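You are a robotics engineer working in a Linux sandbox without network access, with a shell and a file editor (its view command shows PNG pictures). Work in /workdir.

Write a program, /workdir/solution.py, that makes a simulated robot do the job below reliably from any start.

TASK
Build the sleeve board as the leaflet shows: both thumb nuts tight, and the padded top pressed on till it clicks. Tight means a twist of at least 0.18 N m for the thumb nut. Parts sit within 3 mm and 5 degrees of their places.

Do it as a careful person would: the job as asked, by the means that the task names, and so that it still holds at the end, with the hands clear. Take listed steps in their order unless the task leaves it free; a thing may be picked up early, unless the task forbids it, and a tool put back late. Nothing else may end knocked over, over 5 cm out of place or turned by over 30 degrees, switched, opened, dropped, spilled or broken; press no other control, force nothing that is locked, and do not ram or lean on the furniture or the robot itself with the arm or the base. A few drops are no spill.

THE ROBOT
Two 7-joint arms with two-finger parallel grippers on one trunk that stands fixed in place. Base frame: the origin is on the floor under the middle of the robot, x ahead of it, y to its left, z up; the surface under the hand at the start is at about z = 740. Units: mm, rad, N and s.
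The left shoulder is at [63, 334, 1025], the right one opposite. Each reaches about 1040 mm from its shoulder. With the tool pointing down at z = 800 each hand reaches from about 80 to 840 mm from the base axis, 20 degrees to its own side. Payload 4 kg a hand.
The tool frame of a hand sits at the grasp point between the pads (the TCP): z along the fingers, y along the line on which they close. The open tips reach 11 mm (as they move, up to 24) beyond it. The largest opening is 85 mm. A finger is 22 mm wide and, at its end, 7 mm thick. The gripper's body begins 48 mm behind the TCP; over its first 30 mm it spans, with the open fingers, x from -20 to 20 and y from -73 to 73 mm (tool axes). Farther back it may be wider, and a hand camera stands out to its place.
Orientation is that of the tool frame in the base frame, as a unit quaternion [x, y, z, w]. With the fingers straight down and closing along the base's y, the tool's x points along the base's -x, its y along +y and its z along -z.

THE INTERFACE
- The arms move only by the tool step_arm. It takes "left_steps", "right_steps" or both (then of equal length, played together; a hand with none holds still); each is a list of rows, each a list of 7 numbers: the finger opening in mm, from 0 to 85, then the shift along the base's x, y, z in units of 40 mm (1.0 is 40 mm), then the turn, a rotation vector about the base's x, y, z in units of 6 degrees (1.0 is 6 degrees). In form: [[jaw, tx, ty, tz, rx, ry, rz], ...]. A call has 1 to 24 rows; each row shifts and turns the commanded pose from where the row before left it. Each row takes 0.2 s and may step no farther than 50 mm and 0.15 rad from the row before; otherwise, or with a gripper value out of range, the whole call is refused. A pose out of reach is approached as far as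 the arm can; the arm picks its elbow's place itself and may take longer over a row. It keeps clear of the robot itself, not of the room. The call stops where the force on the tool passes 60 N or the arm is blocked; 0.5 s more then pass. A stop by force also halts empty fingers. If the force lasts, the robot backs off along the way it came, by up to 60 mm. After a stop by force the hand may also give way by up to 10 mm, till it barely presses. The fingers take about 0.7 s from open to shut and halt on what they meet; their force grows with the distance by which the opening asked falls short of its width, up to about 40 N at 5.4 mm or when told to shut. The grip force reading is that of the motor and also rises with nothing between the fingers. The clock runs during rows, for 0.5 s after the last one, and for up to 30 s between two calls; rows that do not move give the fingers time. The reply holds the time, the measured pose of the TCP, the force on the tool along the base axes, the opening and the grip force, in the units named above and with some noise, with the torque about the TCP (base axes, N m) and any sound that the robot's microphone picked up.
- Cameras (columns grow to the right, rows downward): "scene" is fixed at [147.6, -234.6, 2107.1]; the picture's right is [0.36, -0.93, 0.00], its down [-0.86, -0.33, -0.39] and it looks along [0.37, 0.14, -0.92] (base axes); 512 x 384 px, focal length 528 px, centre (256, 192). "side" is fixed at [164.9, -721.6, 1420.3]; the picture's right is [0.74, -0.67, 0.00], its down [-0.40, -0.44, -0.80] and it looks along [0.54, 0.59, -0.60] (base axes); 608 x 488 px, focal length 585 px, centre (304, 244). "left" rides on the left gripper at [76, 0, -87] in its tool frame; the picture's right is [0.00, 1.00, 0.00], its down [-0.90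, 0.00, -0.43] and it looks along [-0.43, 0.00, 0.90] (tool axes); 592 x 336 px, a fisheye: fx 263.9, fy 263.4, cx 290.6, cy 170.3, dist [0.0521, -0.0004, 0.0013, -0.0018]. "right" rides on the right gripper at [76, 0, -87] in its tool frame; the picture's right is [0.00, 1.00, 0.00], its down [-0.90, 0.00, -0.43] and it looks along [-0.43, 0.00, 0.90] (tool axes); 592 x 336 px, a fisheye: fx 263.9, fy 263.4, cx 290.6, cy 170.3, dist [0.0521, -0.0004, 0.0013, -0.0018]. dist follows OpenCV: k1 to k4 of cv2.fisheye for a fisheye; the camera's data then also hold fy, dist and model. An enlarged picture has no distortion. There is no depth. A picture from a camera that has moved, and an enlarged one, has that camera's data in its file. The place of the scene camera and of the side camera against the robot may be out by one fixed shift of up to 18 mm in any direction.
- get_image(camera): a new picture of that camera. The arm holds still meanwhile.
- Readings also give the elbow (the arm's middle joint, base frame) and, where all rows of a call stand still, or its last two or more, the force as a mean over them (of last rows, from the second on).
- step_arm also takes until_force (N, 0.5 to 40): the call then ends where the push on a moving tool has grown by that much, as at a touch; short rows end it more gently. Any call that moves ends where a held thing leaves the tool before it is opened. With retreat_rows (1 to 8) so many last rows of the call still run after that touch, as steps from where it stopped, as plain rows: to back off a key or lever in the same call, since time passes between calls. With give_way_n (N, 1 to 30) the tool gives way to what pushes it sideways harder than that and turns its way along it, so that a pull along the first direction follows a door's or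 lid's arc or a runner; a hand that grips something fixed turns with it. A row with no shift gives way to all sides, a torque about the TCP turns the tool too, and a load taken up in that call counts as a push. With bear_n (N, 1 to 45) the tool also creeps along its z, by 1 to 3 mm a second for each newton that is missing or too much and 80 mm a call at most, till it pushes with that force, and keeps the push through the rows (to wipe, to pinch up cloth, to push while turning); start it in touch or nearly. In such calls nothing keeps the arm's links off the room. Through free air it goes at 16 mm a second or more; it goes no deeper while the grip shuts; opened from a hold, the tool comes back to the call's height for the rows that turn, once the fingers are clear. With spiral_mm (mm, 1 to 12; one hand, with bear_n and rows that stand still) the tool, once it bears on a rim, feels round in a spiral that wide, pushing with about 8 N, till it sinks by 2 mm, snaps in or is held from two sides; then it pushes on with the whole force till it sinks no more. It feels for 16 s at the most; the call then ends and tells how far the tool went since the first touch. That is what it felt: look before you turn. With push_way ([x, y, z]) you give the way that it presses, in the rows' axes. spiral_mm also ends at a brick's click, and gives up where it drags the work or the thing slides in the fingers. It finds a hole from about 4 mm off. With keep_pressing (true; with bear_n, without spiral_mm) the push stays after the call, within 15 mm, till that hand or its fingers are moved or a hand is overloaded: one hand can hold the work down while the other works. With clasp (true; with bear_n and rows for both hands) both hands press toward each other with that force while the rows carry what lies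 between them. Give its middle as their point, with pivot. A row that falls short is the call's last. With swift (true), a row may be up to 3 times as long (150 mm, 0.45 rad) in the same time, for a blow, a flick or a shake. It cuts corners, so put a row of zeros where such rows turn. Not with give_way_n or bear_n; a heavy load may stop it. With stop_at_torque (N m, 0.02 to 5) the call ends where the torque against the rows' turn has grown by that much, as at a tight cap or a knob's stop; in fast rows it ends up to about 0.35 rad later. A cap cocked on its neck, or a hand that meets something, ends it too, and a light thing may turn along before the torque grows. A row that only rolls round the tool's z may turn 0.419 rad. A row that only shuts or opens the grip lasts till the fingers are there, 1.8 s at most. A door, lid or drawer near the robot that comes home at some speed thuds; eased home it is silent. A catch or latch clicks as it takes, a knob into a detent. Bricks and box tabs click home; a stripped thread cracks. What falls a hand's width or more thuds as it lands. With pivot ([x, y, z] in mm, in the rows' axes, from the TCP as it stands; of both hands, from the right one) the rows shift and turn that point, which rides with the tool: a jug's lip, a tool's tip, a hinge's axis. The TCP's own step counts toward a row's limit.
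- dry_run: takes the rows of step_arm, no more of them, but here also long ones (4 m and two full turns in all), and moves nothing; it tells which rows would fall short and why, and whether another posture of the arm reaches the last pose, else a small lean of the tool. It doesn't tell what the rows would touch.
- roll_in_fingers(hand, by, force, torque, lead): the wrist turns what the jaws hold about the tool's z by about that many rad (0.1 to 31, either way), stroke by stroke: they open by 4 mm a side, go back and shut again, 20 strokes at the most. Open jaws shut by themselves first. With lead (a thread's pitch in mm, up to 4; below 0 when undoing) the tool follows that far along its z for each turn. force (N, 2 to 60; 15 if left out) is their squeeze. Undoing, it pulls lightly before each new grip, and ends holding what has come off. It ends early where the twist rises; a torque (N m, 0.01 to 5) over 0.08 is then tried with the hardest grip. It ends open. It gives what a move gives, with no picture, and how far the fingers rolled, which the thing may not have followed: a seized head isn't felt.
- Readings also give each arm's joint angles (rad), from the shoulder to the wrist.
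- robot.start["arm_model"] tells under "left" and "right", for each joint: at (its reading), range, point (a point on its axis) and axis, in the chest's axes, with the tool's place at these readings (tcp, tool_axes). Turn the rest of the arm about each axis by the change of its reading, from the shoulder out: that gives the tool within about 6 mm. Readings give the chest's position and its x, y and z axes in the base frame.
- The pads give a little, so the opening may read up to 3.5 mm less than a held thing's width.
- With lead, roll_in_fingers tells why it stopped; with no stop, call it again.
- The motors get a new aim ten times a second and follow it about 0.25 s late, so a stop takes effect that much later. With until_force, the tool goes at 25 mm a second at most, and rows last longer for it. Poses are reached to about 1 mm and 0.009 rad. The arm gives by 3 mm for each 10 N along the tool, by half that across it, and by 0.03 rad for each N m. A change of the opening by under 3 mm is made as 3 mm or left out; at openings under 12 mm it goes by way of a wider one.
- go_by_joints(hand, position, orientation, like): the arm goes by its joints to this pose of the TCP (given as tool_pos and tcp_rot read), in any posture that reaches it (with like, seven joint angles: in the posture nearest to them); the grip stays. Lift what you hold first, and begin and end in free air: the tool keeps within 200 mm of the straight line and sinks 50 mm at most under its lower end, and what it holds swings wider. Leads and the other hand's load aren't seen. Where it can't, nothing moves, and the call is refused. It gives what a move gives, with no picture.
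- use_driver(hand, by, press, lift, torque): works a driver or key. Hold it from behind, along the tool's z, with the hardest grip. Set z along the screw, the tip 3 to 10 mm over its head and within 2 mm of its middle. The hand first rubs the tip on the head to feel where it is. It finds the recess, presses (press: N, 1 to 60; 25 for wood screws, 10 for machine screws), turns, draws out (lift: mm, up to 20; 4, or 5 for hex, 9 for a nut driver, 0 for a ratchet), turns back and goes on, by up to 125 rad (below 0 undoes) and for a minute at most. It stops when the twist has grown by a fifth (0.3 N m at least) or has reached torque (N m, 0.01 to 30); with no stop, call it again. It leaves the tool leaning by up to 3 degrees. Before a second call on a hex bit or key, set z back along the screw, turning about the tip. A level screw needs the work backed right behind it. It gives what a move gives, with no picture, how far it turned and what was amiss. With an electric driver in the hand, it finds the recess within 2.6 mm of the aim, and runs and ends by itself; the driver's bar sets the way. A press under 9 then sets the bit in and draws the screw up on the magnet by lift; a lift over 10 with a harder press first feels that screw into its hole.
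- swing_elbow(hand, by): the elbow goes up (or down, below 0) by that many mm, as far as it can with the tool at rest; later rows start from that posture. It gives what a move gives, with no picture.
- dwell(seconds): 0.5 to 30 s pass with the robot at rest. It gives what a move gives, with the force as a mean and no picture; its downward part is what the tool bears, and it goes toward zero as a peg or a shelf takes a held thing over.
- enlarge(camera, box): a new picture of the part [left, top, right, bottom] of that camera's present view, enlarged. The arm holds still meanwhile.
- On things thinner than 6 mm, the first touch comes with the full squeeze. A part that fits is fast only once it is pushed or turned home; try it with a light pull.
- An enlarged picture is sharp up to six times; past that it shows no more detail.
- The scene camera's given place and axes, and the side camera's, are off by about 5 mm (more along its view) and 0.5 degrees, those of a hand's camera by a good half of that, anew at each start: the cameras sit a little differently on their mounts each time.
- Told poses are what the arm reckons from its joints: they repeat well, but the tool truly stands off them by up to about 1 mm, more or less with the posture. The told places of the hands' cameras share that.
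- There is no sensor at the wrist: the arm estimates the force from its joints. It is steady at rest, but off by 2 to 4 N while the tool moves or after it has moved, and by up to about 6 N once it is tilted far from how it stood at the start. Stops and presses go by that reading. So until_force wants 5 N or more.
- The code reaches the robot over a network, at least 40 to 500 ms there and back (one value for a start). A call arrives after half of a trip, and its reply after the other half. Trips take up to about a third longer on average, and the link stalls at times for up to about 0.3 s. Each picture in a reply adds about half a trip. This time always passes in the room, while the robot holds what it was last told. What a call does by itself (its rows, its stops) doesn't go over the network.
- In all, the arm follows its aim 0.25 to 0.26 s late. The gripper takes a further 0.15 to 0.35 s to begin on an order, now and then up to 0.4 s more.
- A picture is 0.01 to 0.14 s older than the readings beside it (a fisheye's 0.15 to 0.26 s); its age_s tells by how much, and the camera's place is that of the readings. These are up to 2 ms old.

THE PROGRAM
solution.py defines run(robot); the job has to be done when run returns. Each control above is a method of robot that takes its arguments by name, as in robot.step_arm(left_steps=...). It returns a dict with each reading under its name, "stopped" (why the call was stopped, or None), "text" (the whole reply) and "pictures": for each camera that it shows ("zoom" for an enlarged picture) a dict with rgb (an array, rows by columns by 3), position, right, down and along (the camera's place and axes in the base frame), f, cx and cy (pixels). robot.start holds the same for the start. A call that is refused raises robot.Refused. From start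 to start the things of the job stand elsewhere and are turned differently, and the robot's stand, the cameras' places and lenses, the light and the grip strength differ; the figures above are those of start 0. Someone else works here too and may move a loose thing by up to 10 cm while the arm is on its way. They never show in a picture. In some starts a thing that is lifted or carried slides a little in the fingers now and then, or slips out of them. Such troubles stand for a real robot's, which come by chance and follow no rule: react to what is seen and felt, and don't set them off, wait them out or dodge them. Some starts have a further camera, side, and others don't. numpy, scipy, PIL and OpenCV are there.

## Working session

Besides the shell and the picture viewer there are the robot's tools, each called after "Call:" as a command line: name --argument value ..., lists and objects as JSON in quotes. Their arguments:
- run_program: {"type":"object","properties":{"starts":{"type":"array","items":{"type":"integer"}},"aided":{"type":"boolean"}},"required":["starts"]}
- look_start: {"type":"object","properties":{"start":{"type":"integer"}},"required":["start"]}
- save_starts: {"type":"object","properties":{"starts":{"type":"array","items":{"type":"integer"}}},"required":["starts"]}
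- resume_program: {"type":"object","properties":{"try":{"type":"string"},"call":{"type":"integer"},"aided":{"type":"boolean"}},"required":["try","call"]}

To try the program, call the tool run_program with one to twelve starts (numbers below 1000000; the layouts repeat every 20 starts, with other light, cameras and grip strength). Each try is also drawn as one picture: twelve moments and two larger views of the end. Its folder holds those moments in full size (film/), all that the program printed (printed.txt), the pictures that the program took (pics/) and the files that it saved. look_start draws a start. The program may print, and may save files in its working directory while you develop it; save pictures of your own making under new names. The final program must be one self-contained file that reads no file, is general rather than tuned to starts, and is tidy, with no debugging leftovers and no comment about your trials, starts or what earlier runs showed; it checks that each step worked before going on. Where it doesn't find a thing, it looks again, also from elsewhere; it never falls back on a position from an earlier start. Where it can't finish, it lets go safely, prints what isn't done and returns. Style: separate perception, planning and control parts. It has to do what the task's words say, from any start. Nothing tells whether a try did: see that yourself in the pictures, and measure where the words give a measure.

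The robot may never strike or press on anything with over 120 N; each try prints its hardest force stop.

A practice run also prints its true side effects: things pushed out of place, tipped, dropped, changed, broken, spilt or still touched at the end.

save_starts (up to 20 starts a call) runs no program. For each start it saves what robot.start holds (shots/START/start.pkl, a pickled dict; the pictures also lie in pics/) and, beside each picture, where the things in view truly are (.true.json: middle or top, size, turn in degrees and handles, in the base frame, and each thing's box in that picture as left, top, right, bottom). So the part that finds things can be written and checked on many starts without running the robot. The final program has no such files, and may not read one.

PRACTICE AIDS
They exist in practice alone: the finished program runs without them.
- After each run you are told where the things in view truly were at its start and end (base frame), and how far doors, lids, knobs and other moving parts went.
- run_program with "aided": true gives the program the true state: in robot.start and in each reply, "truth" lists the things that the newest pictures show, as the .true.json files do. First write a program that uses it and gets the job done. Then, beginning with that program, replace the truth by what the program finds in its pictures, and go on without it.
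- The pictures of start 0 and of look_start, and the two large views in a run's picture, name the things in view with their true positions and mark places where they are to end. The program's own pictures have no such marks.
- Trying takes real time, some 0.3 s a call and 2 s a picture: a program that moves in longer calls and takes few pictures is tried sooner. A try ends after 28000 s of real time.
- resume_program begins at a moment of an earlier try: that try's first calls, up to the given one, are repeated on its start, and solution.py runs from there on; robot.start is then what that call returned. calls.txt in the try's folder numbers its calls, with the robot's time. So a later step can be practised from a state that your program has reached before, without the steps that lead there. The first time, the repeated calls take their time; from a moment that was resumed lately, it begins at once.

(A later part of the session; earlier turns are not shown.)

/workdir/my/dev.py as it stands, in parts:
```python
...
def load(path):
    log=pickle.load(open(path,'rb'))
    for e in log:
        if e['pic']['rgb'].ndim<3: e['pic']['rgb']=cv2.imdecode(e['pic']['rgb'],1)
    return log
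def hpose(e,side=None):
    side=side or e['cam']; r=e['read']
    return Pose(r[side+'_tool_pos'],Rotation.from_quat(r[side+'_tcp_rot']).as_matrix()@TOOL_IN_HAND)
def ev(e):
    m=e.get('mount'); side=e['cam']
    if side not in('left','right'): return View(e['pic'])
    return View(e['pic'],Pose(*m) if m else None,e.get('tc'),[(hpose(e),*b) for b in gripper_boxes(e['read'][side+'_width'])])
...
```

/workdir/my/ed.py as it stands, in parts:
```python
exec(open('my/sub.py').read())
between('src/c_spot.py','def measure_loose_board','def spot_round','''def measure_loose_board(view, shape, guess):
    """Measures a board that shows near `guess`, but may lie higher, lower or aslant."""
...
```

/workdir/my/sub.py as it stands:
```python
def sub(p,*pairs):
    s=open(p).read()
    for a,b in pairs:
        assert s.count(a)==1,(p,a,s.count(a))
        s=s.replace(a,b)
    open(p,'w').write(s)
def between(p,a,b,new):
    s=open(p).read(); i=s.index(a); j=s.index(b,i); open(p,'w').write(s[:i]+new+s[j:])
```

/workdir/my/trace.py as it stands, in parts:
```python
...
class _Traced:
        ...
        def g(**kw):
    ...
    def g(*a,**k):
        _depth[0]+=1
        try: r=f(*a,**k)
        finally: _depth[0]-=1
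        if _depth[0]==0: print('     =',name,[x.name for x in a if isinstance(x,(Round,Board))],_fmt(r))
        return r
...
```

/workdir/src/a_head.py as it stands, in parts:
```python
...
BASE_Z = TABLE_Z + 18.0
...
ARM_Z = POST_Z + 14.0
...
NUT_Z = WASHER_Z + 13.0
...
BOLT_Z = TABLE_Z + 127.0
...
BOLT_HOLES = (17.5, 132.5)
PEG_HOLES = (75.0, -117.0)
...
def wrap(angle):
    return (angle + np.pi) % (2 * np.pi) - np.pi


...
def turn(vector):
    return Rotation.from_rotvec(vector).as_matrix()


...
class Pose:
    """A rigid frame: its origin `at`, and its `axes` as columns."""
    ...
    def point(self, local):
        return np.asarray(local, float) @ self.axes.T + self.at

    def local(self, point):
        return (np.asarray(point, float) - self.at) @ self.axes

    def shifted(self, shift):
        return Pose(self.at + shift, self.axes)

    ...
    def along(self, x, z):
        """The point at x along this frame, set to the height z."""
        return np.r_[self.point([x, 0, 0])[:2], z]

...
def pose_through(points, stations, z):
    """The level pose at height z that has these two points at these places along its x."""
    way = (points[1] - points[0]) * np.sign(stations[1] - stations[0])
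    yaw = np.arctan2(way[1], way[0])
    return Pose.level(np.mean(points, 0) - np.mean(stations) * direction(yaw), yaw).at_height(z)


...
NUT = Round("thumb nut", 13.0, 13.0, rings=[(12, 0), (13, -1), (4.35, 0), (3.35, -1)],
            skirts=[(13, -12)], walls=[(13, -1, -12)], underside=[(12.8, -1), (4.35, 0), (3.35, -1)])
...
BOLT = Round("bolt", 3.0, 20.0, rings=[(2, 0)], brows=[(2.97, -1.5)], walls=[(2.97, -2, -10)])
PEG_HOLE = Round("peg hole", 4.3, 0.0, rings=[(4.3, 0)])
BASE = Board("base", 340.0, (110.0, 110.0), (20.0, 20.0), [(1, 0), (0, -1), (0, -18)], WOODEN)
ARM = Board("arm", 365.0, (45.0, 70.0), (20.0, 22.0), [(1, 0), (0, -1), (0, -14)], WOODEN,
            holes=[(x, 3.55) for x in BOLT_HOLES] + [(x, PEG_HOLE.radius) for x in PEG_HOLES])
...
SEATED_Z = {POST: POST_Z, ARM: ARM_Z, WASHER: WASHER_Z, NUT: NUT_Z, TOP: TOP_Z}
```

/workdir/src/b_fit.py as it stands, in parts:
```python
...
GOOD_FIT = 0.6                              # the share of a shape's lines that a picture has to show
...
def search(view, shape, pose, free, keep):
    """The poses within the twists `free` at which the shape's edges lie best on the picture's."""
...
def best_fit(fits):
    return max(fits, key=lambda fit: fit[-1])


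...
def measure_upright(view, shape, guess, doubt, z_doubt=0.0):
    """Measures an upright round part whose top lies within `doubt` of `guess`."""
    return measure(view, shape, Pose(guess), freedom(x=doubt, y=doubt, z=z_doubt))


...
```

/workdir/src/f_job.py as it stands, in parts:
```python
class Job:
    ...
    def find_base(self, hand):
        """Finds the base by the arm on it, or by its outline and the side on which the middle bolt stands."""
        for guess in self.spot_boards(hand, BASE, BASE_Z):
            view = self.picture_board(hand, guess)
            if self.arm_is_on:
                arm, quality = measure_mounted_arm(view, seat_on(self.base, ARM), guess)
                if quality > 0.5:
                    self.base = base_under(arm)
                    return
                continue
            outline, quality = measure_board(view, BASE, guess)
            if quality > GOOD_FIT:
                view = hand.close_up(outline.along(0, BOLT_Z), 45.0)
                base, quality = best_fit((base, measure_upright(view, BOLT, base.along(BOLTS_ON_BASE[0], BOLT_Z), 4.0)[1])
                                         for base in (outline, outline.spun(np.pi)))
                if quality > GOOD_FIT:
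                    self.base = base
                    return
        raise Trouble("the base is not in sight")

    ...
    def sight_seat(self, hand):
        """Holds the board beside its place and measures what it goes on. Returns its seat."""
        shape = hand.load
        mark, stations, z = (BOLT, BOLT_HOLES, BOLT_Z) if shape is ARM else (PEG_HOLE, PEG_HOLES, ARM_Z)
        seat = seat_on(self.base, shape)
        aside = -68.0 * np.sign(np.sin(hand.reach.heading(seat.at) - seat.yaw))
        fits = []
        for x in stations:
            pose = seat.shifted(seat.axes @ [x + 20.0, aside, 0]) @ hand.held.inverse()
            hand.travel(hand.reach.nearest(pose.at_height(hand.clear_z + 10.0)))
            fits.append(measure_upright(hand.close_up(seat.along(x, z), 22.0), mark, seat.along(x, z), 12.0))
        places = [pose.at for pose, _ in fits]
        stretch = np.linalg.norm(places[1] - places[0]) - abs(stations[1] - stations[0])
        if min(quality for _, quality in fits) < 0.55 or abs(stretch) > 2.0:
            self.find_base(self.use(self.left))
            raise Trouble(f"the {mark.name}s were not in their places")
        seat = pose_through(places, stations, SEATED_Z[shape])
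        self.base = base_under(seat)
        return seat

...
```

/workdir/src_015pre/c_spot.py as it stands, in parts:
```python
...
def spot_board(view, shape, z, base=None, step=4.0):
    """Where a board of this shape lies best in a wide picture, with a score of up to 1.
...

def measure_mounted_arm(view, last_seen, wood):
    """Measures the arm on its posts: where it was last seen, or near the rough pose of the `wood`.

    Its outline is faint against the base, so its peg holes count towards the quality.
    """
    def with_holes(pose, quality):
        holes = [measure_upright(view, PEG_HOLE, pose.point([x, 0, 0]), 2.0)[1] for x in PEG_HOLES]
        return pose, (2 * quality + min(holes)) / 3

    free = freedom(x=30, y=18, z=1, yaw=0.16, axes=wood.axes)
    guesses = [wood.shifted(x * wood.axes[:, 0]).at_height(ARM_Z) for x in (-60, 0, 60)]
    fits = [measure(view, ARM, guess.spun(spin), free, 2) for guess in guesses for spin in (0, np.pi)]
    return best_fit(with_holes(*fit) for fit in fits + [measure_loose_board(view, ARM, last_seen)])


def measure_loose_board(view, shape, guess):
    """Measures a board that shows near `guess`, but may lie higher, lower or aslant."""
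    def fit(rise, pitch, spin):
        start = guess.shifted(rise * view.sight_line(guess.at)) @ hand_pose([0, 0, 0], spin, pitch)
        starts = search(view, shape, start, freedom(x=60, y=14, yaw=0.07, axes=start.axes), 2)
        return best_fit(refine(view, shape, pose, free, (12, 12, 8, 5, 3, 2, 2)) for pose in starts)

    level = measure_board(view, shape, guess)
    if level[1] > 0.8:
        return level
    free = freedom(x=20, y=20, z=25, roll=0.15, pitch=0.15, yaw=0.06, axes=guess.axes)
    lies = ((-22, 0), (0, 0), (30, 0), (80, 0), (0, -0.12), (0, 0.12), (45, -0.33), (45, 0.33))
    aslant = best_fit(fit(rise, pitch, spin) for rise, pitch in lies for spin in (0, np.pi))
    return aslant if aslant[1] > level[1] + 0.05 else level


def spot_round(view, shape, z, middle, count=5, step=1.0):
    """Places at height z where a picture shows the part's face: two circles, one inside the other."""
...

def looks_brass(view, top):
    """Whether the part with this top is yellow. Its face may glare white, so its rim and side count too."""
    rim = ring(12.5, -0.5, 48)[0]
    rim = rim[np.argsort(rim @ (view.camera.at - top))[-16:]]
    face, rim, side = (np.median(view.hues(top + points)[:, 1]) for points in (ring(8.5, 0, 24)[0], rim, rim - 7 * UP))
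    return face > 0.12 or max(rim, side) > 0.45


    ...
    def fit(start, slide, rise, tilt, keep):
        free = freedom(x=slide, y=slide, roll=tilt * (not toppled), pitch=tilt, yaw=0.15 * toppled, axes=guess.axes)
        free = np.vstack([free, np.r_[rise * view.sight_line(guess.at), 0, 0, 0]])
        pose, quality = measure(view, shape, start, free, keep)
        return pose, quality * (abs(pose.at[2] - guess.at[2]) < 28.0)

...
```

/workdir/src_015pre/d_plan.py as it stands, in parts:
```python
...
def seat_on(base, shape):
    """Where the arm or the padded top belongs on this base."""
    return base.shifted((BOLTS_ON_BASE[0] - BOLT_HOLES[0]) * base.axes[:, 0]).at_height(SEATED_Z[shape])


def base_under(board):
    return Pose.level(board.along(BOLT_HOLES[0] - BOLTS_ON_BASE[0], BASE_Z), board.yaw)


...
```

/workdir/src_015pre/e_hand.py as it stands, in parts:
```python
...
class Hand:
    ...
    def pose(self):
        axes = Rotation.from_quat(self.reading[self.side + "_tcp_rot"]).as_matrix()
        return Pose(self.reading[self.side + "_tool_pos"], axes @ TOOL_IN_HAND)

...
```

View /workdir/my/a.png

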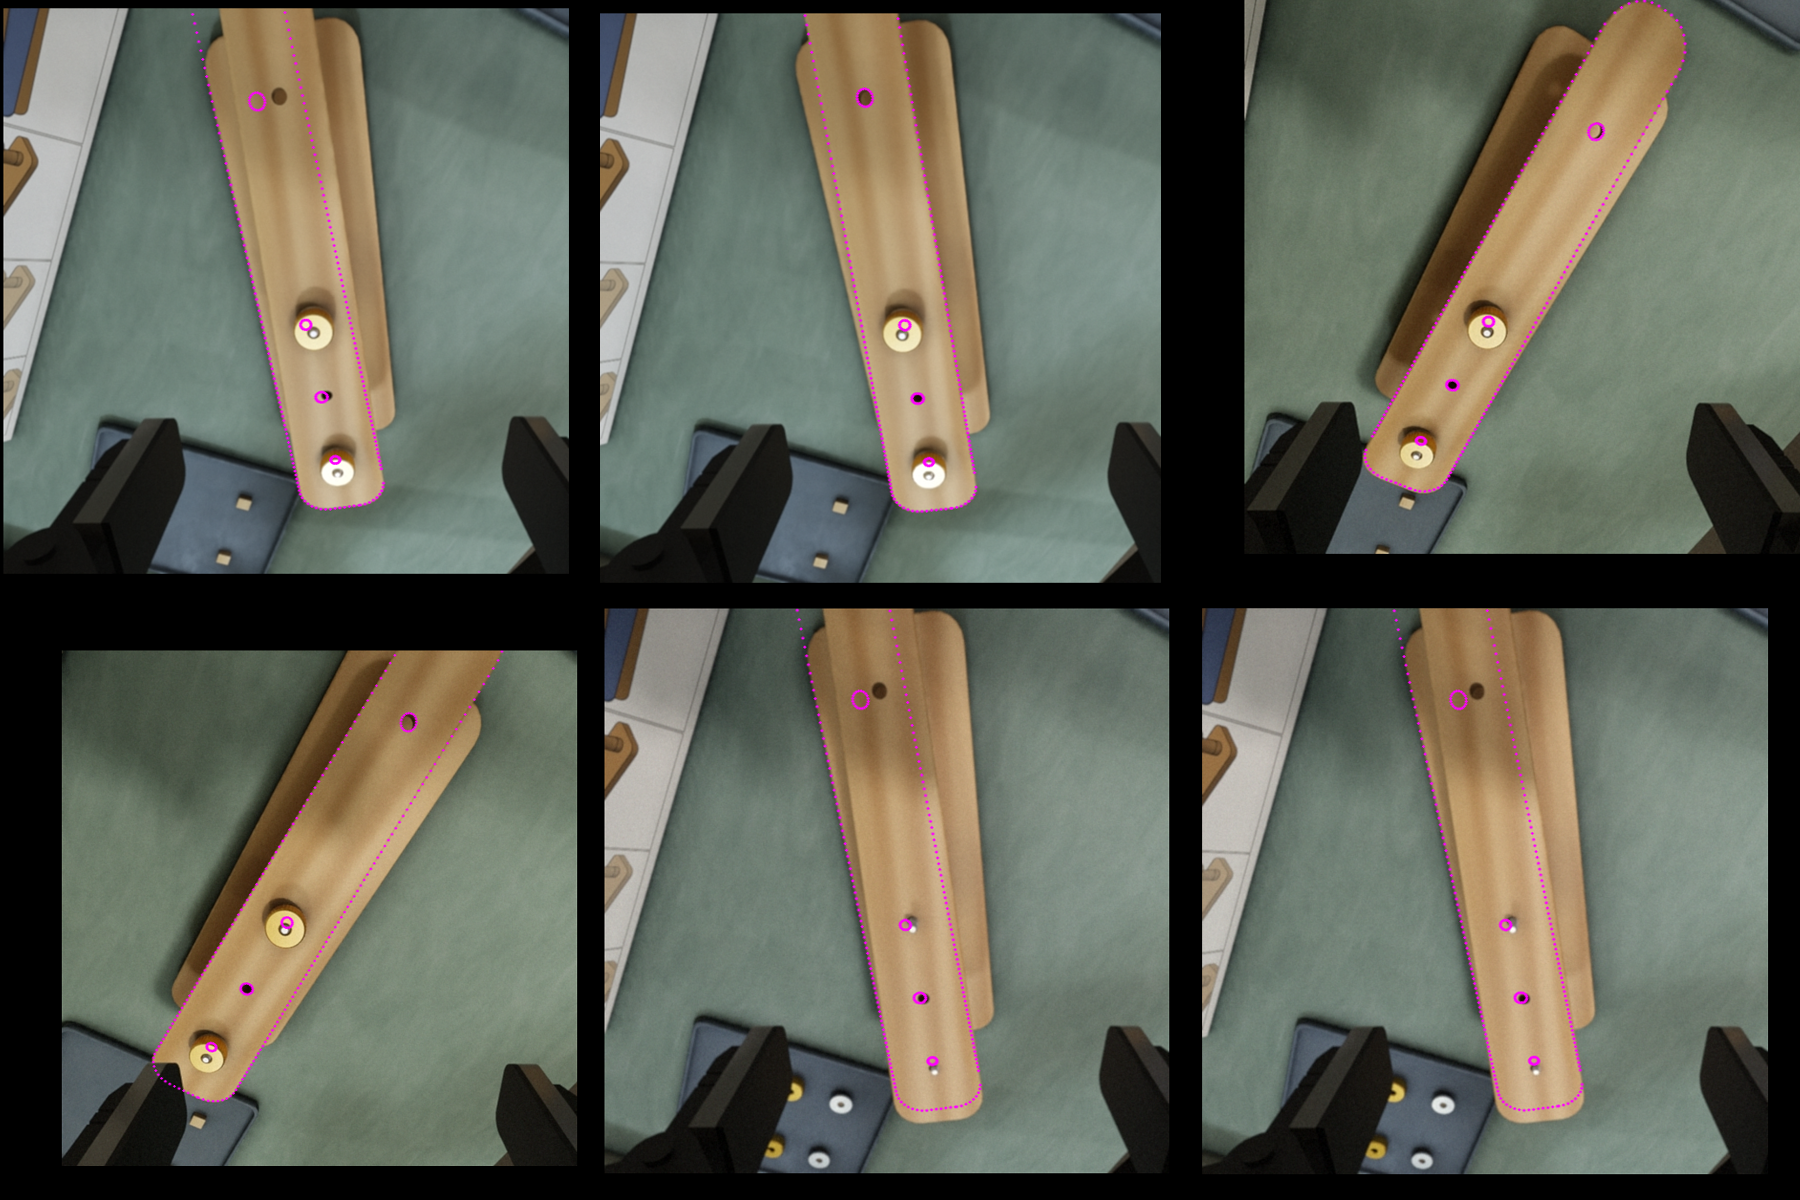

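```bash
cd /workdir && python3 - <<'E'
exec(open('my/sub.py').read())
between('src/c_spot.py','def measure_mounted_arm','def measure_loose_board','')
sub('src/c_spot.py',('def looks_brass(','''def measure_mounted_arm(view, middle):
    """Measures the arm on its posts by its peg holes. The quality is that of the bolts where it then has them."""
    def bolt_shows(pose, x):
        return max(measure_upright(view, shape, pose.along(x, z), 4.0, 3.0)[1]
                   for shape, z in ((BOLT, BOLT_Z), (NUT, NUT_Z)))

    fits = [measure_upright(view, PEG_HOLE, guess.at, 2.0) for guess in spot_round(view, PEG_HOLE, ARM_Z, middle, 20)]
    holes = [pose.at for pose, quality in fits if quality > GOOD_FIT]
    poses = [pose_through(pair, PEG_HOLES, ARM_Z) for pair in itertools.permutations(holes, 2)
             if abs(np.linalg.norm(pair[1] - pair[0]) - np.ptp(PEG_HOLES)) < 6.0]
    return best_fit([(None, 0.0)] + [(pose, np.mean([bolt_shows(pose, x) for x in BOLT_HOLES])) for pose in poses])


def looks_brass('''))
sub('src/f_job.py',("measure_mounted_arm(view, seat_on(self.base, ARM), guess)","measure_mounted_arm(view, guess.at)"))
E
cat > my/t30.py <<'E'
exec(open('my/dev.py').read())
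for run in sorted(glob.glob('runs/01[234]*'))[int(sys.argv[1])::2]:
  L=load(run+'/log.pkl'); on=False; k=0
  for i,e in enumerate(L):
    if e['load']=='arm': on=True
    if on and e['tag']=='picture_board<find_base':
      k+=1
      if k>3: continue
      t0=time.process_time()
      view=ev(e); wood,_=spot_board(ev(L[i-1]),BASE,BASE_Z); last=seat_on(Pose(*e['base']),ARM)
      p,q=measure_mounted_arm(view,wood.at); dt=time.process_time()-t0
      G=spot_round(view, PEG_HOLE, ARM_Z, wood.at, 20); fits=[measure_upright(view, PEG_HOLE, g.at, 2.0) for g in G]
      H=[(j,round(b,2)) for j,(a,b) in enumerate(fits) if b>0.4]
      if p is None: print(run[-4:],e['n'],'NONE',H); continue
      B=[[round(measure_upright(view, s, pp.along(x, z), 4.0, 3.0)[1],2) for x in BOLT_HOLES for s,z in ((BOLT, BOLT_Z), (NUT, NUT_Z))] for pp in (p,pose_through([p.along(x,0) for x in PEG_HOLES[::-1]],PEG_HOLES,ARM_Z))]
      print(run[-4:],e['n'],f'{q:.2f}',last.local(p.at)[:2].round(1),round(wrap(p.yaw-last.yaw),3),B,H,f'{dt:.0f}s')
E
export OMP_NUM_THREADS=1; (python3 my/t30.py 0 > /tmp/a0 & python3 my/t30.py 1 > /tmp/a1; wait); sort /tmp/a0 /tmp/a1 | sed 's/, /,/g'
```

```text
1002 168 0.79 [-0.  -0.2] 0.001 [[0.65,0.71,0.88,0.7],[0.11,0.13,0.41,0.15]] [(0,0.81),(1,0.78),(2,0.56),(3,0.53),(4,0.94),(5,0.84),(6,0.72),(7,0.75),(8,0.84),(9,0.74),(10,0.66),(11,0.44),(12,0.86)] 1s
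1002 188 0.78 [-0.7 -0. ] 0.001 [[0.78,0.72,0.78,0.7],[0.03,0.17,0.42,0.24]] [(0,0.88),(1,0.88),(3,0.73),(4,0.56),(5,0.8),(6,0.88),(7,0.94),(8,0.66),(9,0.62),(10,0.41)] 1s
1002 307 0.92 [ 0.  -1.3] 0.011 [[0.86,0.89,0.9,0.94],[0.0,0.07,0.58,0.13]] [(0,1.0),(1,1.0),(2,1.0),(3,1.0),(5,0.75),(6,0.56),(7,0.91),(8,0.66),(9,0.72),(10,1.0),(11,0.41),(12,0.62),(13,0.53),(14,0.56),(15,0.5)] 1s
1005 206 0.86 [0.4 0.1] 0.002 [[0.7,0.76,0.96,0.73],[0.34,0.19,0.77,0.76]] [(0,1.0),(1,0.94),(2,1.0),(4,0.84),(5,0.69),(6,0.53),(7,0.84),(8,0.81),(9,0.88),(10,0.84)] 1s
1005 227 0.83 [-0.6  0.3] -0.0 [[0.72,0.82,0.85,0.71],[0.35,0.11,0.68,0.73]] [(0,1.0),(1,0.88),(2,1.0),(3,0.41),(4,0.72),(5,0.66),(6,0.81),(7,0.72),(8,0.75),(9,0.66)] 1s
1005 305 0.92 [ 0.5 -0.6] -0.003 [[0.91,0.78,0.88,0.93],[0.03,0.07,0.6,0.37]] [(0,1.0),(1,1.0),(2,1.0),(3,1.0),(4,0.52),(5,0.75),(6,0.47),(7,0.47)] 1s
1013 241 0.89 [ 0.  -0.5] -0.003 [[0.92,0.81,0.65,0.87],[0.08,0.0,0.0,0.0]] [(0,1.0),(1,1.0),(2,1.0),(3,1.0),(4,0.66),(5,0.75),(6,0.78),(7,0.81),(8,0.69),(9,0.81),(10,0.5),(11,0.74),(12,0.72),(13,0.69),(16,0.56),(17,0.72),(19,0.47)] 2s
1013 277 0.90 [-22.3   2.2] -0.002 [[0.95,0.91,0.85,0.75],[0.11,0.16,0.0,0.26]] [(0,1.0),(1,1.0),(2,1.0),(3,0.97),(4,0.69),(5,0.53),(6,0.88),(7,0.74),(8,0.72),(9,0.69),(10,0.56),(11,0.78),(12,0.56),(13,0.72),(14,0.62),(15,0.72),(16,0.59),(17,0.5),(18,0.78),(19,0.53)] 3s
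1013 309 0.96 [ 0.3 -0.1] -0.002 [[1.0,0.91,0.92,0.74],[0.0,0.14,0.0,0.32]] [(0,1.0),(1,1.0),(2,1.0),(3,0.88),(4,0.69),(5,0.47),(6,0.88),(7,0.75),(8,0.84),(9,0.81),(10,0.72),(11,0.59),(12,0.53),(13,0.62),(14,0.74),(15,0.72),(16,0.47),(17,0.62),(18,0.44),(19,0.78)] 3s
1018 225 0.97 [-0.6 -0.5] 0.011 [[0.96,0.83,0.99,0.9],[0.11,0.13,0.47,0.22]] [(0,1.0),(1,1.0),(2,0.81),(3,1.0),(4,0.5),(5,0.78),(6,0.91),(7,0.81),(8,0.75),(9,0.81),(10,0.72),(11,0.7),(12,0.91),(13,0.81),(14,0.81),(15,0.66),(16,0.47),(17,0.66),(18,0.88),(19,0.75)] 1s
1100 227 0.91 [-0.5  0. ] 0.003 [[0.91,0.84,0.92,0.89],[0.24,0.1,0.58,0.42]] [(0,1.0),(1,1.0),(2,1.0),(3,0.78),(4,1.0),(5,0.94),(6,0.5),(7,0.59),(8,0.59),(9,0.72),(10,0.66),(11,0.72),(12,0.56),(13,0.81),(14,0.75),(15,0.66),(16,0.62),(17,0.72),(18,0.78),(19,0.75)] 1s
1101 134 NONE [(0,0.59),(1,1.0),(2,0.72),(3,0.75),(5,0.62),(6,0.53),(8,0.66),(9,0.59)]
1101 255 0.80 [0.8 0.6] -0.002 [[0.86,0.81,0.72,0.74],[0.12,0.02,0.39,0.18]] [(0,1.0),(1,1.0),(2,1.0),(3,1.0),(4,0.47),(5,0.56),(6,0.84),(7,0.47),(8,0.66),(9,0.44),(10,0.5),(11,0.62)] 1s
1103 117 0.96 [-1.1  0.2] -0.005 [[0.96,0.26,0.96,0.32],[0.23,0.08,0.0,0.11]] [(0,1.0),(1,1.0),(2,0.75),(3,0.72),(4,0.62),(5,0.5),(6,0.5)] 1s
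1103 177 0.96 [-0.4 -0.8] -0.0 [[0.92,0.69,1.0,0.63],[0.0,0.09,0.31,0.13]] [(0,0.97),(1,1.0),(2,0.91),(3,0.97),(4,0.47),(5,0.53),(6,0.7),(7,0.5),(8,0.81),(9,0.78),(11,0.81),(15,0.44)] 1s
1103 258 0.89 [0.4 0.2] -0.0 [[0.92,0.83,0.85,0.76],[0.24,0.06,0.0,0.11]] [(0,1.0),(1,1.0),(2,1.0),(3,0.91),(4,0.59),(5,0.47),(6,0.84),(7,0.47),(8,0.5)] 1s
1104 183 0.87 [-0.8 -0.7] 0.009 [[0.96,0.82,0.79,0.77],[0.32,0.2,0.57,0.17]] [(0,1.0),(1,1.0),(2,1.0),(4,0.91)] 1s
1104 260 0.93 [-0.1 -2.1] 0.011 [[0.92,0.88,0.95,0.86],[0.22,0.1,0.41,0.16]] [(0,0.78),(1,0.91),(2,1.0),(3,0.97),(4,0.69),(5,0.56),(6,0.59),(7,0.81),(8,0.62),(9,0.72),(10,0.89),(11,0.53),(12,0.5),(13,0.56),(14,0.66)] 2s
1106 244 0.87 [ 0.7 -2.2] 0.01 [[0.85,0.88,0.84,0.86],[0.11,0.06,0.5,0.47]] [(0,1.0),(1,1.0),(2,1.0),(3,1.0),(4,0.5),(5,0.66),(6,0.69),(7,0.66),(8,0.47)] 1s
1107 227 0.95 [-1.2 -0.4] 0.002 [[0.96,0.87,0.95,0.84],[0.31,0.11,0.61,0.28]] [(0,1.0),(1,0.88),(2,1.0),(3,1.0),(4,0.47),(5,0.56),(6,0.59),(7,0.75),(8,0.81),(9,0.69),(10,0.69),(11,0.66),(12,0.53),(13,0.53),(14,0.66),(15,1.0),(16,0.88),(17,0.81),(18,0.53),(19,0.56)] 1s
1108 224 0.85 [0.4 1.4] -0.007 [[0.84,0.81,0.65,0.86],[0.04,0.06,0.31,0.17]] [(0,1.0),(1,1.0),(2,0.72),(3,0.83),(4,1.0),(5,0.91),(6,0.62),(7,0.56),(8,0.41),(10,0.56),(11,0.53),(12,0.44),(13,0.75),(14,0.56),(15,0.5),(16,0.53)] 1s
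1108 227 0.87 [0.2 1.8] -0.009 [[0.86,0.82,0.85,0.88],[0.3,0.12,0.0,0.0]] [(0,1.0),(1,1.0),(2,1.0),(3,1.0),(4,0.88),(5,0.94),(6,0.67),(7,0.56),(8,0.88),(9,0.75),(10,0.56),(11,0.47),(12,0.41),(13,0.41),(14,0.44)] 1s
1108 231 0.89 [0.3 1.5] -0.007 [[0.86,0.85,0.65,0.92],[0.08,0.07,0.27,0.14]] [(0,1.0),(1,1.0),(2,0.97),(3,1.0),(4,0.9),(5,0.97),(6,0.66),(7,0.5),(9,0.5),(10,0.44),(11,0.53),(12,0.53),(13,0.5),(14,0.5),(15,0.72),(16,0.62),(17,0.44)] 1s
1109 118 0.59 [  0.6 -21.2] -0.163 [[0.7,0.22,0.0,0.47],[0.32,0.15,0.34,0.16]] [(0,1.0),(1,0.88),(2,0.75),(3,0.84),(4,0.94),(5,0.94),(6,0.41),(7,0.81),(8,0.75),(9,0.84),(10,0.91)] 1s
1109 236 0.85 [-1.3 -1.7] 0.01 [[0.89,0.88,0.68,0.81],[0.24,0.15,0.42,0.2]] [(0,1.0),(1,0.84),(2,1.0),(3,0.69),(4,1.0),(7,0.62),(8,1.0),(9,0.81),(10,0.91),(11,0.62),(12,0.75),(13,0.84),(14,0.53),(15,0.5),(16,0.5),(17,0.53),(18,0.69),(19,0.5)] 1s
1110 323 0.87 [-3.4  0.3] -0.015 [[0.89,0.83,0.8,0.85],[0.05,0.04,0.0,0.17]] [(0,1.0),(1,1.0),(2,1.0),(3,1.0),(4,0.95),(5,0.72),(6,0.44),(7,0.44),(8,0.83),(9,0.69)] 1s
1111 242 0.88 [-0.6  0.3] -0.006 [[0.92,0.78,0.81,0.85],[0.33,0.17,0.0,0.0]] [(0,1.0),(1,1.0),(2,1.0),(3,0.75),(4,0.9),(5,0.91),(6,0.78),(7,0.81),(8,0.41),(9,0.44),(10,0.62),(11,0.69),(12,0.44),(13,0.47),(14,1.0),(15,0.66),(16,0.44),(17,0.41)] 1s
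1112 133 NONE [(0,1.0),(1,0.78),(2,1.0),(3,1.0),(4,0.63),(5,0.53)]
1112 145 0.90 [-0.1 -0.6] -0.001 [[0.95,0.34,0.85,0.44],[0.24,0.07,0.24,0.23]] [(0,1.0),(1,1.0),(2,0.72),(3,0.91),(4,0.66)] 1s
1112 206 0.68 [-0.9  0.3] 0.007 [[0.76,0.68,0.58,0.6],[0.3,0.1,0.5,0.13]] [(0,1.0),(1,1.0),(2,0.66),(3,0.78),(4,0.78)] 1s
1114 155 0.82 [ 2.8 -0.5] -0.008 [[0.82,0.29,0.81,0.3],[0.17,0.06,0.0,0.0]] [(0,1.0),(1,1.0),(2,0.69),(4,0.56),(5,0.84),(6,0.73),(7,0.72),(8,0.75),(9,0.41),(10,0.75)] 1s
1114 169 0.80 [ 3.  -0.7] -0.01 [[0.77,0.25,0.82,0.28],[0.09,0.03,0.0,0.0]] [(0,1.0),(1,0.97),(2,0.69),(3,0.41),(4,0.59),(5,0.7),(6,0.66),(7,0.72),(8,0.44),(9,0.62)] 1s
1114 182 0.85 [ 3. -0.] -0.009 [[0.85,0.3,0.85,0.28],[0.04,0.13,0.0,0.0]] [(0,1.0),(1,0.78),(2,0.72),(4,0.53),(5,0.75),(6,0.78),(7,0.66),(8,0.44),(9,0.74)] 1s
1201 342 0.84 [ 0.3 -1.3] 0.006 [[0.93,0.86,0.76,0.66],[0.34,0.13,0.39,0.21]] [(0,1.0),(1,1.0),(2,0.94),(3,0.84),(4,0.78),(5,0.75),(6,0.59),(7,0.78),(8,0.69),(9,0.9),(11,0.75)] 1s
1201 390 0.81 [-0.1  0.7] -0.003 [[0.85,0.76,0.77,0.73],[0.07,0.02,0.47,0.17]] [(0,0.78),(1,1.0),(2,1.0),(3,1.0),(4,0.5),(5,0.75),(6,0.56),(7,0.47),(8,0.72),(9,0.59),(10,0.5),(11,0.47)] 1s
1202 239 0.87 [-1.5  0.9] -0.007 [[0.81,0.82,0.93,0.85],[0.14,0.07,0.57,0.17]] [(0,0.72),(1,1.0),(2,1.0),(3,1.0),(4,0.41),(5,0.62),(6,0.69),(7,0.81),(8,0.53),(9,0.78),(10,0.66),(11,0.59),(12,0.62),(13,0.66),(14,0.5),(15,0.75),(16,0.62),(18,0.81),(19,0.41)] 2s
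1203 239 0.96 [0.1 3.8] -0.018 [[0.95,0.84,0.97,0.86],[0.28,0.09,0.54,0.24]] [(0,1.0),(1,1.0),(2,1.0),(3,1.0),(4,0.44),(5,0.72),(6,0.78),(8,0.72),(9,0.59),(15,0.5),(16,0.53),(17,0.78),(19,0.72)] 1s
1205 267 0.91 [ 0.  -0.6] -0.005 [[0.88,0.85,0.93,0.91],[0.12,0.07,0.0,0.0]] [(0,1.0),(1,1.0),(2,1.0),(3,1.0),(4,0.47),(5,0.75),(6,0.56),(7,0.91),(8,0.94),(9,0.53),(10,0.44),(11,0.47),(12,0.95)] 1s
1209 245 0.89 [-0.   0.2] -0.006 [[0.91,0.87,0.77,0.88],[0.0,0.07,0.34,0.12]] [(0,1.0),(1,1.0),(2,0.88),(3,1.0),(4,0.72),(5,0.62),(6,0.91),(7,0.47),(8,0.69),(9,0.81),(10,0.56),(11,0.5),(12,0.78),(13,0.5),(14,0.53),(15,0.75)] 1s
1212 254 0.85 [-0.7 -0.3] 0.002 [[0.84,0.83,0.77,0.86],[0.14,0.02,0.45,0.16]] [(0,1.0),(1,1.0),(2,1.0),(3,0.59),(4,0.81),(5,0.91),(6,0.72),(7,0.44)] 1s
1213 258 0.89 [-1.5 -0.1] -0.008 [[0.96,0.83,0.64,0.83],[0.03,0.0,0.06,0.06]] [(0,1.0),(1,1.0),(2,1.0),(3,1.0),(4,0.72),(5,0.69),(6,0.62),(7,0.69),(8,0.47),(9,0.78),(10,0.81),(11,0.81),(12,0.84),(13,0.53),(14,0.53),(15,0.66),(16,0.47),(17,0.5),(18,0.41),(19,0.5)] 2s
1214 256 0.88 [-0.5  1.6] -0.003 [[0.85,0.73,0.66,0.9],[0.0,0.0,0.0,0.0]] [(0,0.72),(1,1.0),(2,1.0),(3,0.47),(4,1.0),(5,0.78),(6,0.5),(7,0.78),(8,0.71),(9,0.47),(10,0.53),(11,0.44),(13,0.62),(14,0.5)] 1s
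1214 259 0.90 [-0.6  1.6] -0.003 [[0.88,0.83,0.69,0.92],[0.0,0.0,0.0,0.0]] [(0,0.75),(1,1.0),(2,1.0),(3,0.91),(4,0.47),(5,1.0),(6,0.47),(7,0.69),(8,0.66),(9,0.53),(10,0.41),(11,0.62)] 1s
1214 263 0.89 [-0.8  1.1] -0.006 [[0.82,0.9,0.65,0.89],[0.0,0.0,0.33,0.06]] [(0,0.97),(1,1.0),(2,1.0),(3,0.84),(4,0.47),(5,1.0),(6,0.59),(7,0.59),(8,0.66),(9,0.5),(11,0.41),(12,0.56),(13,0.62),(14,0.72),(15,0.44),(16,0.44)] 1s
1215 254 0.89 [-1.  -0.7] -0.003 [[0.93,0.88,0.69,0.85],[0.14,0.1,0.36,0.17]] [(0,1.0),(1,1.0),(2,0.94),(3,0.53),(4,0.78),(5,0.81),(6,0.66),(7,0.72),(8,1.0),(9,0.84),(10,0.75),(11,0.66),(12,0.91),(13,0.77),(14,0.72),(15,0.62),(16,0.56),(17,0.81),(18,0.84),(19,0.56)] 2s
1216 247 0.90 [-2.1  1.2] -0.021 [[0.86,0.88,0.92,0.88],[0.04,0.01,0.59,0.19]] [(0,1.0),(1,1.0),(2,1.0),(3,1.0),(4,0.88),(5,0.47),(6,0.78),(7,0.69),(9,0.56),(10,0.72),(11,0.56),(12,0.66),(13,0.66),(14,0.69),(16,0.66)] 1s
1217 267 0.91 [-0.  -0.4] -0.001 [[0.88,0.9,0.92,0.88],[0.0,0.09,0.5,0.42]] [(0,0.62),(1,1.0),(2,1.0),(3,0.69),(4,1.0),(5,0.47),(6,0.5),(7,0.5),(8,0.81),(9,0.72),(10,0.69),(11,0.69),(12,0.41),(13,0.69),(14,0.78),(15,0.78),(17,0.47)] 2s
1219 217 0.77 [-0.5  1.9] -0.013 [[0.97,0.92,0.55,0.57],[0.03,0.14,0.35,0.23]] [(0,0.84),(1,0.94),(2,0.59),(3,0.5),(4,0.75),(5,1.0),(6,0.62),(7,0.5),(8,0.5),(9,0.66),(10,0.5),(11,0.78),(12,0.5),(13,0.91),(14,0.62),(16,0.8),(17,0.56),(18,0.61)] 1s
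1219 254 0.92 [-1.9  0.3] 0.007 [[0.91,0.92,0.92,0.82],[0.01,0.11,0.28,0.19]] [(0,1.0),(1,0.97),(2,0.75),(3,1.0),(4,0.72),(5,0.47),(6,0.56),(7,0.91),(8,0.53),(9,0.47),(10,0.67),(11,0.59),(12,0.84),(13,0.53),(14,0.69),(15,0.72),(17,0.75)] 1s
1219 265 0.95 [-0.5  0. ] 0.003 [[0.95,0.95,0.95,0.83],[0.16,0.13,0.34,0.21]] [(0,0.97),(1,0.91),(2,0.72),(3,1.0),(4,0.81),(5,0.5),(6,0.59),(7,1.0),(8,0.69),(9,0.47),(10,0.66),(11,0.47),(12,0.66),(13,0.47),(14,0.91),(15,0.81),(16,0.69),(17,0.72),(18,0.91)] 1s
```

```bash
cd /workdir && python3 - <<'E'
exec(open('my/sub.py').read())
between('src/c_spot.py','def measure_mounted_arm','def looks_brass','''def through_marks(fits, stations, z):
    """The pose that has two measured marks at these stations, and the worse mark's quality."""
    places, qualities = zip(*((pose.at, quality) for pose, quality in fits))
    stretch = np.linalg.norm((places[1] - places[0])[:2]) - np.ptp(stations)
    return pose_through(places, stations, z), min(qualities) * (abs(stretch) < 2.5)


def measure_mounted_arm(view, middle, last_seen):
    """Measures the arm on its posts by the bolts in it, sought where last seen and between pairs of holes."""
    def by_bolts(guess):
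        marks = ((BOLT, BOLT_Z, 0.0), (NUT, NUT_Z, 3.0))
        fits = [best_fit(measure_upright(view, shape, guess.along(x, z), 6.0, z_doubt) for shape, z, z_doubt in marks)
                for x in BOLT_HOLES]
        return through_marks(fits, BOLT_HOLES, ARM_Z)

    holes = [measure_upright(view, PEG_HOLE, guess.at, 2.0) for guess in spot_round(view, PEG_HOLE, ARM_Z, middle, 20)]
    pairs = [through_marks(pair, PEG_HOLES, ARM_Z) for pair in itertools.permutations(holes, 2)]
    guesses = [pose for pose, quality in pairs if quality > GOOD_FIT and abs(wrap(pose.yaw - last_seen.yaw)) < 1.5]
    return best_fit(by_bolts(guess) for guess in [last_seen] + guesses)


''')
sub('src/f_job.py',("measure_mounted_arm(view, guess.at)","measure_mounted_arm(view, guess.at, seat_on(self.base, ARM))"),
('''        places = [pose.at for pose, _ in fits]
        stretch = np.linalg.norm(places[1] - places[0]) - abs(stations[1] - stations[0])
        if min(quality for _, quality in fits) < 0.55 or abs(stretch) > 2.0:
''','''        seat, quality = through_marks(fits, stations, SEATED_Z[shape])
        if quality < 0.55:
'''),("        seat = pose_through(places, stations, SEATED_Z[shape])\n",""))
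E
cat > my/t30.py <<'E'
exec(open('my/dev.py').read())
for run in sorted(glob.glob('runs/01[234]*'))[int(sys.argv[1])::2]:
  L=load(run+'/log.pkl'); on=False; k=0
  for i,e in enumerate(L):
    if e['load']=='arm': on=True
    if on and e['tag']=='picture_board<find_base':
      k+=1
      if k>3: continue
      view=ev(e); wood,_=spot_board(ev(L[i-1]),BASE,BASE_Z); last=seat_on(Pose(*e['base']),ARM); o=''
      for sh in (0,50):
        p,q=measure_mounted_arm(view,wood.at,last.shifted([sh,sh,0]))
        o+=f' | {q:.2f} {last.local(p.at)[:2].round(1)} {wrap(p.yaw-last.yaw):.3f}'
      print(run[-4:],e['n'],o)
E
export OMP_NUM_THREADS=1; (python3 my/t30.py 0 > /tmp/a0 & python3 my/t30.py 1 > /tmp/a1; wait); sort /tmp/a0 /tmp/a1 | sed 's/, /,/g'
```

```text
1002 168  | 0.69 [-0.4 -3. ] 0.021 | 0.69 [-0.4 -3. ] 0.021
1002 188  | 0.00 [-2.4 -5.3] 0.040 | 0.00 [-43.6 -62.4] -0.018
1002 307  | 0.89 [ 0.2 -2.1] 0.020 | 0.89 [ 0.2 -2.1] 0.020
1005 206  | 0.00 [-1.1  1.4] 0.007 | 0.00 [36.7 69.2] -0.023
1005 227  | 0.00 [-2.1  1.1] 0.009 | 0.00 [41.1 70.3] -0.095
1005 305  | 0.92 [ 0.6 -1. ] -0.007 | 0.86 [-0.2 -1. ] -0.006
1013 241  | 0.86 [0.9 0. ] -0.005 | 0.00 [ 22.5 -61.6] 0.034
1013 277  | 0.93 [-22.    2.2] 0.004 | 0.93 [-22.    2.2] 0.004
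1013 309  | 0.95 [ 0.4 -0.3] 0.005 | 0.89 [ 0.4 -0.2] 0.004
1018 225  | 0.96 [ 0.6 -0.5] 0.005 | 0.96 [ 0.6 -0.5] 0.005
1100 227  | 0.92 [-1.1  0.3] 0.000 | 0.84 [-0.6 -0.4] 0.006
1101 134  | 0.72 [-1.4  0.2] 0.005 | 0.17 [-38.8  60.3] -0.002
1101 255  | 0.76 [ 1.3 -0.3] -0.011 | 0.76 [ 1.  -0.7] -0.007
1103 117  | 0.93 [-0.4  1.3] -0.014 | 0.93 [-0.4  1.3] -0.014
1103 177  | 0.73 [-3.2 -3. ] 0.014 | 0.73 [-3.2 -3. ] 0.014
1103 258  | 0.86 [1.4 1.5] -0.020 | 0.86 [1.8 0.9] -0.016
1104 183  | 0.78 [-0.2 -0.7] 0.011 | 0.76 [-0.2 -0.7] 0.011
1104 260  | 0.89 [ 0.2 -0.1] -0.007 | 0.89 [ 0.2 -0.1] -0.007
1106 244  | 0.86 [ 1.3 -0.3] -0.004 | 0.86 [ 1.3 -0.3] -0.004
1107 227  | 0.92 [-0.5  0.4] 0.001 | 0.92 [-0.5  0.4] 0.001
1108 224  | 0.85 [1.  1.3] -0.002 | 0.00 [ 53.8 -53.5] 0.031
1108 227  | 0.85 [0.1 1.7] -0.001 | 0.83 [1.  2.5] -0.009
1108 231  | 0.00 [1.9 1.3] 0.001 | 0.00 [ 47.1 -42.1] -0.054
1109 118  | 0.00 [ 3.5 -0.6] 0.041 | 0.00 [ 67.6 -34.2] 0.062
1109 236  | 0.89 [ 1.5 -1.4] 0.020 | 0.88 [-0.7  0.5] -0.008
1110 323  | 0.85 [-2.4  1.1] -0.019 | 0.84 [-2.3  0.9] -0.019
1111 242  | 0.85 [0.2 0. ] -0.012 | 0.85 [ 0.3 -0.8] -0.006
1112 133  | 0.76 [-1.  -0.3] -0.005 | 0.00 [-15.6  80.1] -0.157
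1112 145  | 0.83 [ 0.8 -1.3] 0.010 | 0.82 [ 0.  -1.9] 0.042
1112 206  | 0.69 [-2.   2.3] 0.032 | 0.69 [-2.   2.3] 0.032
1114 155  | 0.00 [-1.4  0.6] -0.011 | 0.00 [  6.8 -69.8] -0.063
1114 169  | 0.78 [-0.5 -0.1] 0.027 | 0.00 [  9.9 -64.2] -0.018
1114 182  | 0.79 [0.6 0.8] 0.000 | 0.00 [ 12.6 -68.8] -0.067
1201 342  | 0.00 [-3.4 -0.5] -0.018 | 0.00 [-32.7  70.6] -0.033
1201 390  | 0.80 [0.8 0.4] 0.001 | 0.77 [-0.5 -0.5] 0.007
1202 239  | 0.88 [-1.  -1.1] 0.015 | 0.88 [-1.  -1.1] 0.015
1203 239  | 0.93 [0.3 1.8] 0.001 | 0.93 [0.3 1.8] 0.001
1205 267  | 0.89 [-0.1 -1.3] 0.008 | 0.89 [-0.1 -1.3] 0.008
1209 245  | 0.89 [-0.4  2. ] -0.019 | 0.89 [-1.   2.2] -0.026
1212 254  | 0.86 [-0.1 -1. ] 0.008 | 0.83 [-0.6 -0.4] 0.004
1213 258  | 0.83 [ 0.7 -1.8] 0.011 | 0.83 [ 0.7 -1.8] 0.011
1214 256  | 0.87 [3.2 0.1] 0.005 | 0.87 [3.2 0.1] 0.005
1214 259  | 0.00 [2.4 1.6] -0.009 | 0.00 [  9.  -62.8] -0.050
1214 263  | 0.89 [ 3.9 -0.2] 0.004 | 0.89 [ 3.9 -0.2] 0.004
1215 254  | 0.88 [-0.3 -0.1] 0.001 | 0.88 [-0.3 -0.1] 0.001
1216 247  | 0.88 [-1.   0.1] -0.007 | 0.88 [-1.  0.] -0.007
1217 267  | 0.90 [-0.6  1.2] -0.007 | 0.88 [-0.8 -0.2] 0.004
1219 217  | 0.97 [0.4 0.8] -0.007 | 0.00 [-44.5 -43.4] 0.009
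1219 254  | 0.00 [ 1.2 -0.9] 0.023 | 0.00 [-51.8 -45.2] -0.007
1219 265  | 0.00 [3.7 0.8] 0.003 | 0.41 [-46.9 -45.8] -0.003
```

```bash
cd /workdir && python3 - <<'E'
exec(open('my/sub.py').read())
between('src/c_spot.py','def through_marks','def looks_brass','''def through_marks(fits, stations, z, slack):
    """The pose that has two measured marks at these stations, and the worse mark's quality."""
    places, qualities = zip(*((pose.at, quality) for pose, quality in fits))
    stretch = np.linalg.norm(places[1] - places[0]) - np.ptp(stations)
    return pose_through(places, stations, z), min(qualities) * (abs(stretch) < slack)


def measure_mounted_arm(view, middle, last_seen):
    """Measures the arm on its posts by its peg holes. The quality is that of the bolts where it then has them."""
    def with_bolts(pose):
        marks = ((BOLT, BOLT_Z), (NUT, NUT_Z))
        return pose, np.mean([max(measure_upright(view, shape, pose.along(x, z), 4.0, 3.0)[1] for shape, z in marks)
                              for x in BOLT_HOLES])

    holes = [measure_upright(view, PEG_HOLE, guess.at, 2.0) for guess in spot_round(view, PEG_HOLE, ARM_Z, middle, 20)]
    pairs = [through_marks(pair, PEG_HOLES, ARM_Z, 6.0) for pair in itertools.permutations(holes, 2)]
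    fits = [with_bolts(pose) for pose, quality in pairs if quality > GOOD_FIT and np.cos(pose.yaw - last_seen.yaw) > 0]
    return best_fit([fit for fit in fits if fit[1] > 0.65] or [with_bolts(last_seen)])


''')
sub('src/f_job.py',("through_marks(fits, stations, SEATED_Z[shape])","through_marks(fits, stations, SEATED_Z[shape], 2.0)"),
("""                if quality > 0.5:
                    self.base = base_under(arm)""","""                if quality > GOOD_FIT:
                    self.base = base_under(arm)"""))
E
export OMP_NUM_THREADS=1; (python3 my/t30.py 0 > /tmp/a0 & python3 my/t30.py 1 > /tmp/a1; wait); sort /tmp/a0 /tmp/a1 | sed 's/, /,/g' | awk '{ if ($4<0.75 || $0 ~ /\| 0\.[0-6][0-9] \[[^|]*$/) print }'; cat /tmp/a0 /tmp/a1 | wc -l
```

```text
1101 134  | 0.82 [0. 0.] 0.000 | 0.15 [-30.7  63.7] 0.000
1109 118  | 0.81 [0. 0.] 0.000 | 0.34 [ 65.7 -26.1] 0.000
1112 133  | 0.84 [0. 0.] 0.000 | 0.18 [-16.9  68.7] 0.000
1112 206  | 0.68 [-0.9  0.3] 0.007 | 0.68 [-0.9  0.3] 0.007
50
```

```bash
cd /workdir && python3 - <<'E'
exec(open('my/dev.py').read())
import re
for r in sorted(glob.glob('runs/01[34]*')):
    L=load(r+'/log.pkl'); T=open(r+'/trace.txt').read().split('\n')
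    for e in L:
        if e['load']=='padded top' and e['tag'].startswith('measure_load<is_on'):
            p=hpose(e)@Pose(*e['held'])
            i=[k for k,l in enumerate(T) if l.startswith(f"  #{e['n']} ")][0]
            m=re.search(r"\(\[(.*?)\] r\[(.*?)\] ([0-9.]+)",T[i+1]); h=Pose([float(x) for x in m[1].split()],turn(np.radians([float(x) for x in m[2].split()])))
            p2=hpose(e)@h
            print(r[-4:],e['n'],round(p.at[2],1),'remeasured',p2.point(np.outer(PEG_HOLES,[1,0,0]))[:,2].round(1),m[3],T[i+2][-6:])
E
```

```text
1100 252 879.1 remeasured [879.1 879.5] 1.00 ] True
1101 280 877.9 remeasured [877.8 877.6] 1.00 ] True
1103 298 877.9 remeasured [878.4 878.6] 1.00 ] True
1104 287 877.1 remeasured [877.2 876.6] 1.00 ] True
1106 269 885.4 remeasured [885.2 885.4] 1.00  False
1106 272 879.0 remeasured [879.5 879. ] 1.00 ] True
1107 269 878.8 remeasured [878.6 879. ] 1.00 ] True
1108 260 876.9 remeasured [876.8 876.6] 1.00 ] True
1109 261 877.1 remeasured [877.1 877.3] 1.00 ] True
1110 348 877.2 remeasured [877.1 876.9] 1.00 ] True
1111 267 877.7 remeasured [877.8 877.6] 1.00 ] True
1112 308 878.4 remeasured [877.8 878.6] 1.00 ] True
1201 415 878.4 remeasured [878.7 878.4] 1.00 ] True
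1202 266 876.4 remeasured [876.6 876.7] 1.00 ] True
1203 266 877.5 remeasured [877.5 877.8] 1.00 ] True
1205 293 877.9 remeasured [877.8 877.5] 1.00 ] True
1209 270 878.2 remeasured [878.1 878.9] 1.00 ] True
1212 279 878.0 remeasured [878.  878.2] 1.00 ] True
1213 283 877.8 remeasured [878.3 877.4] 1.00 ] True
1214 293 879.8 remeasured [879.  880.2] 1.00  False
1214 305 879.5 remeasured [879.5 879.5] 1.00 ] True
1215 279 876.8 remeasured [877. 877.] 1.00 ] True
1216 272 878.1 remeasured [878.2 878.2] 1.00 ] True
1217 293 878.2 remeasured [878.1 878.3] 1.00 ] True
```

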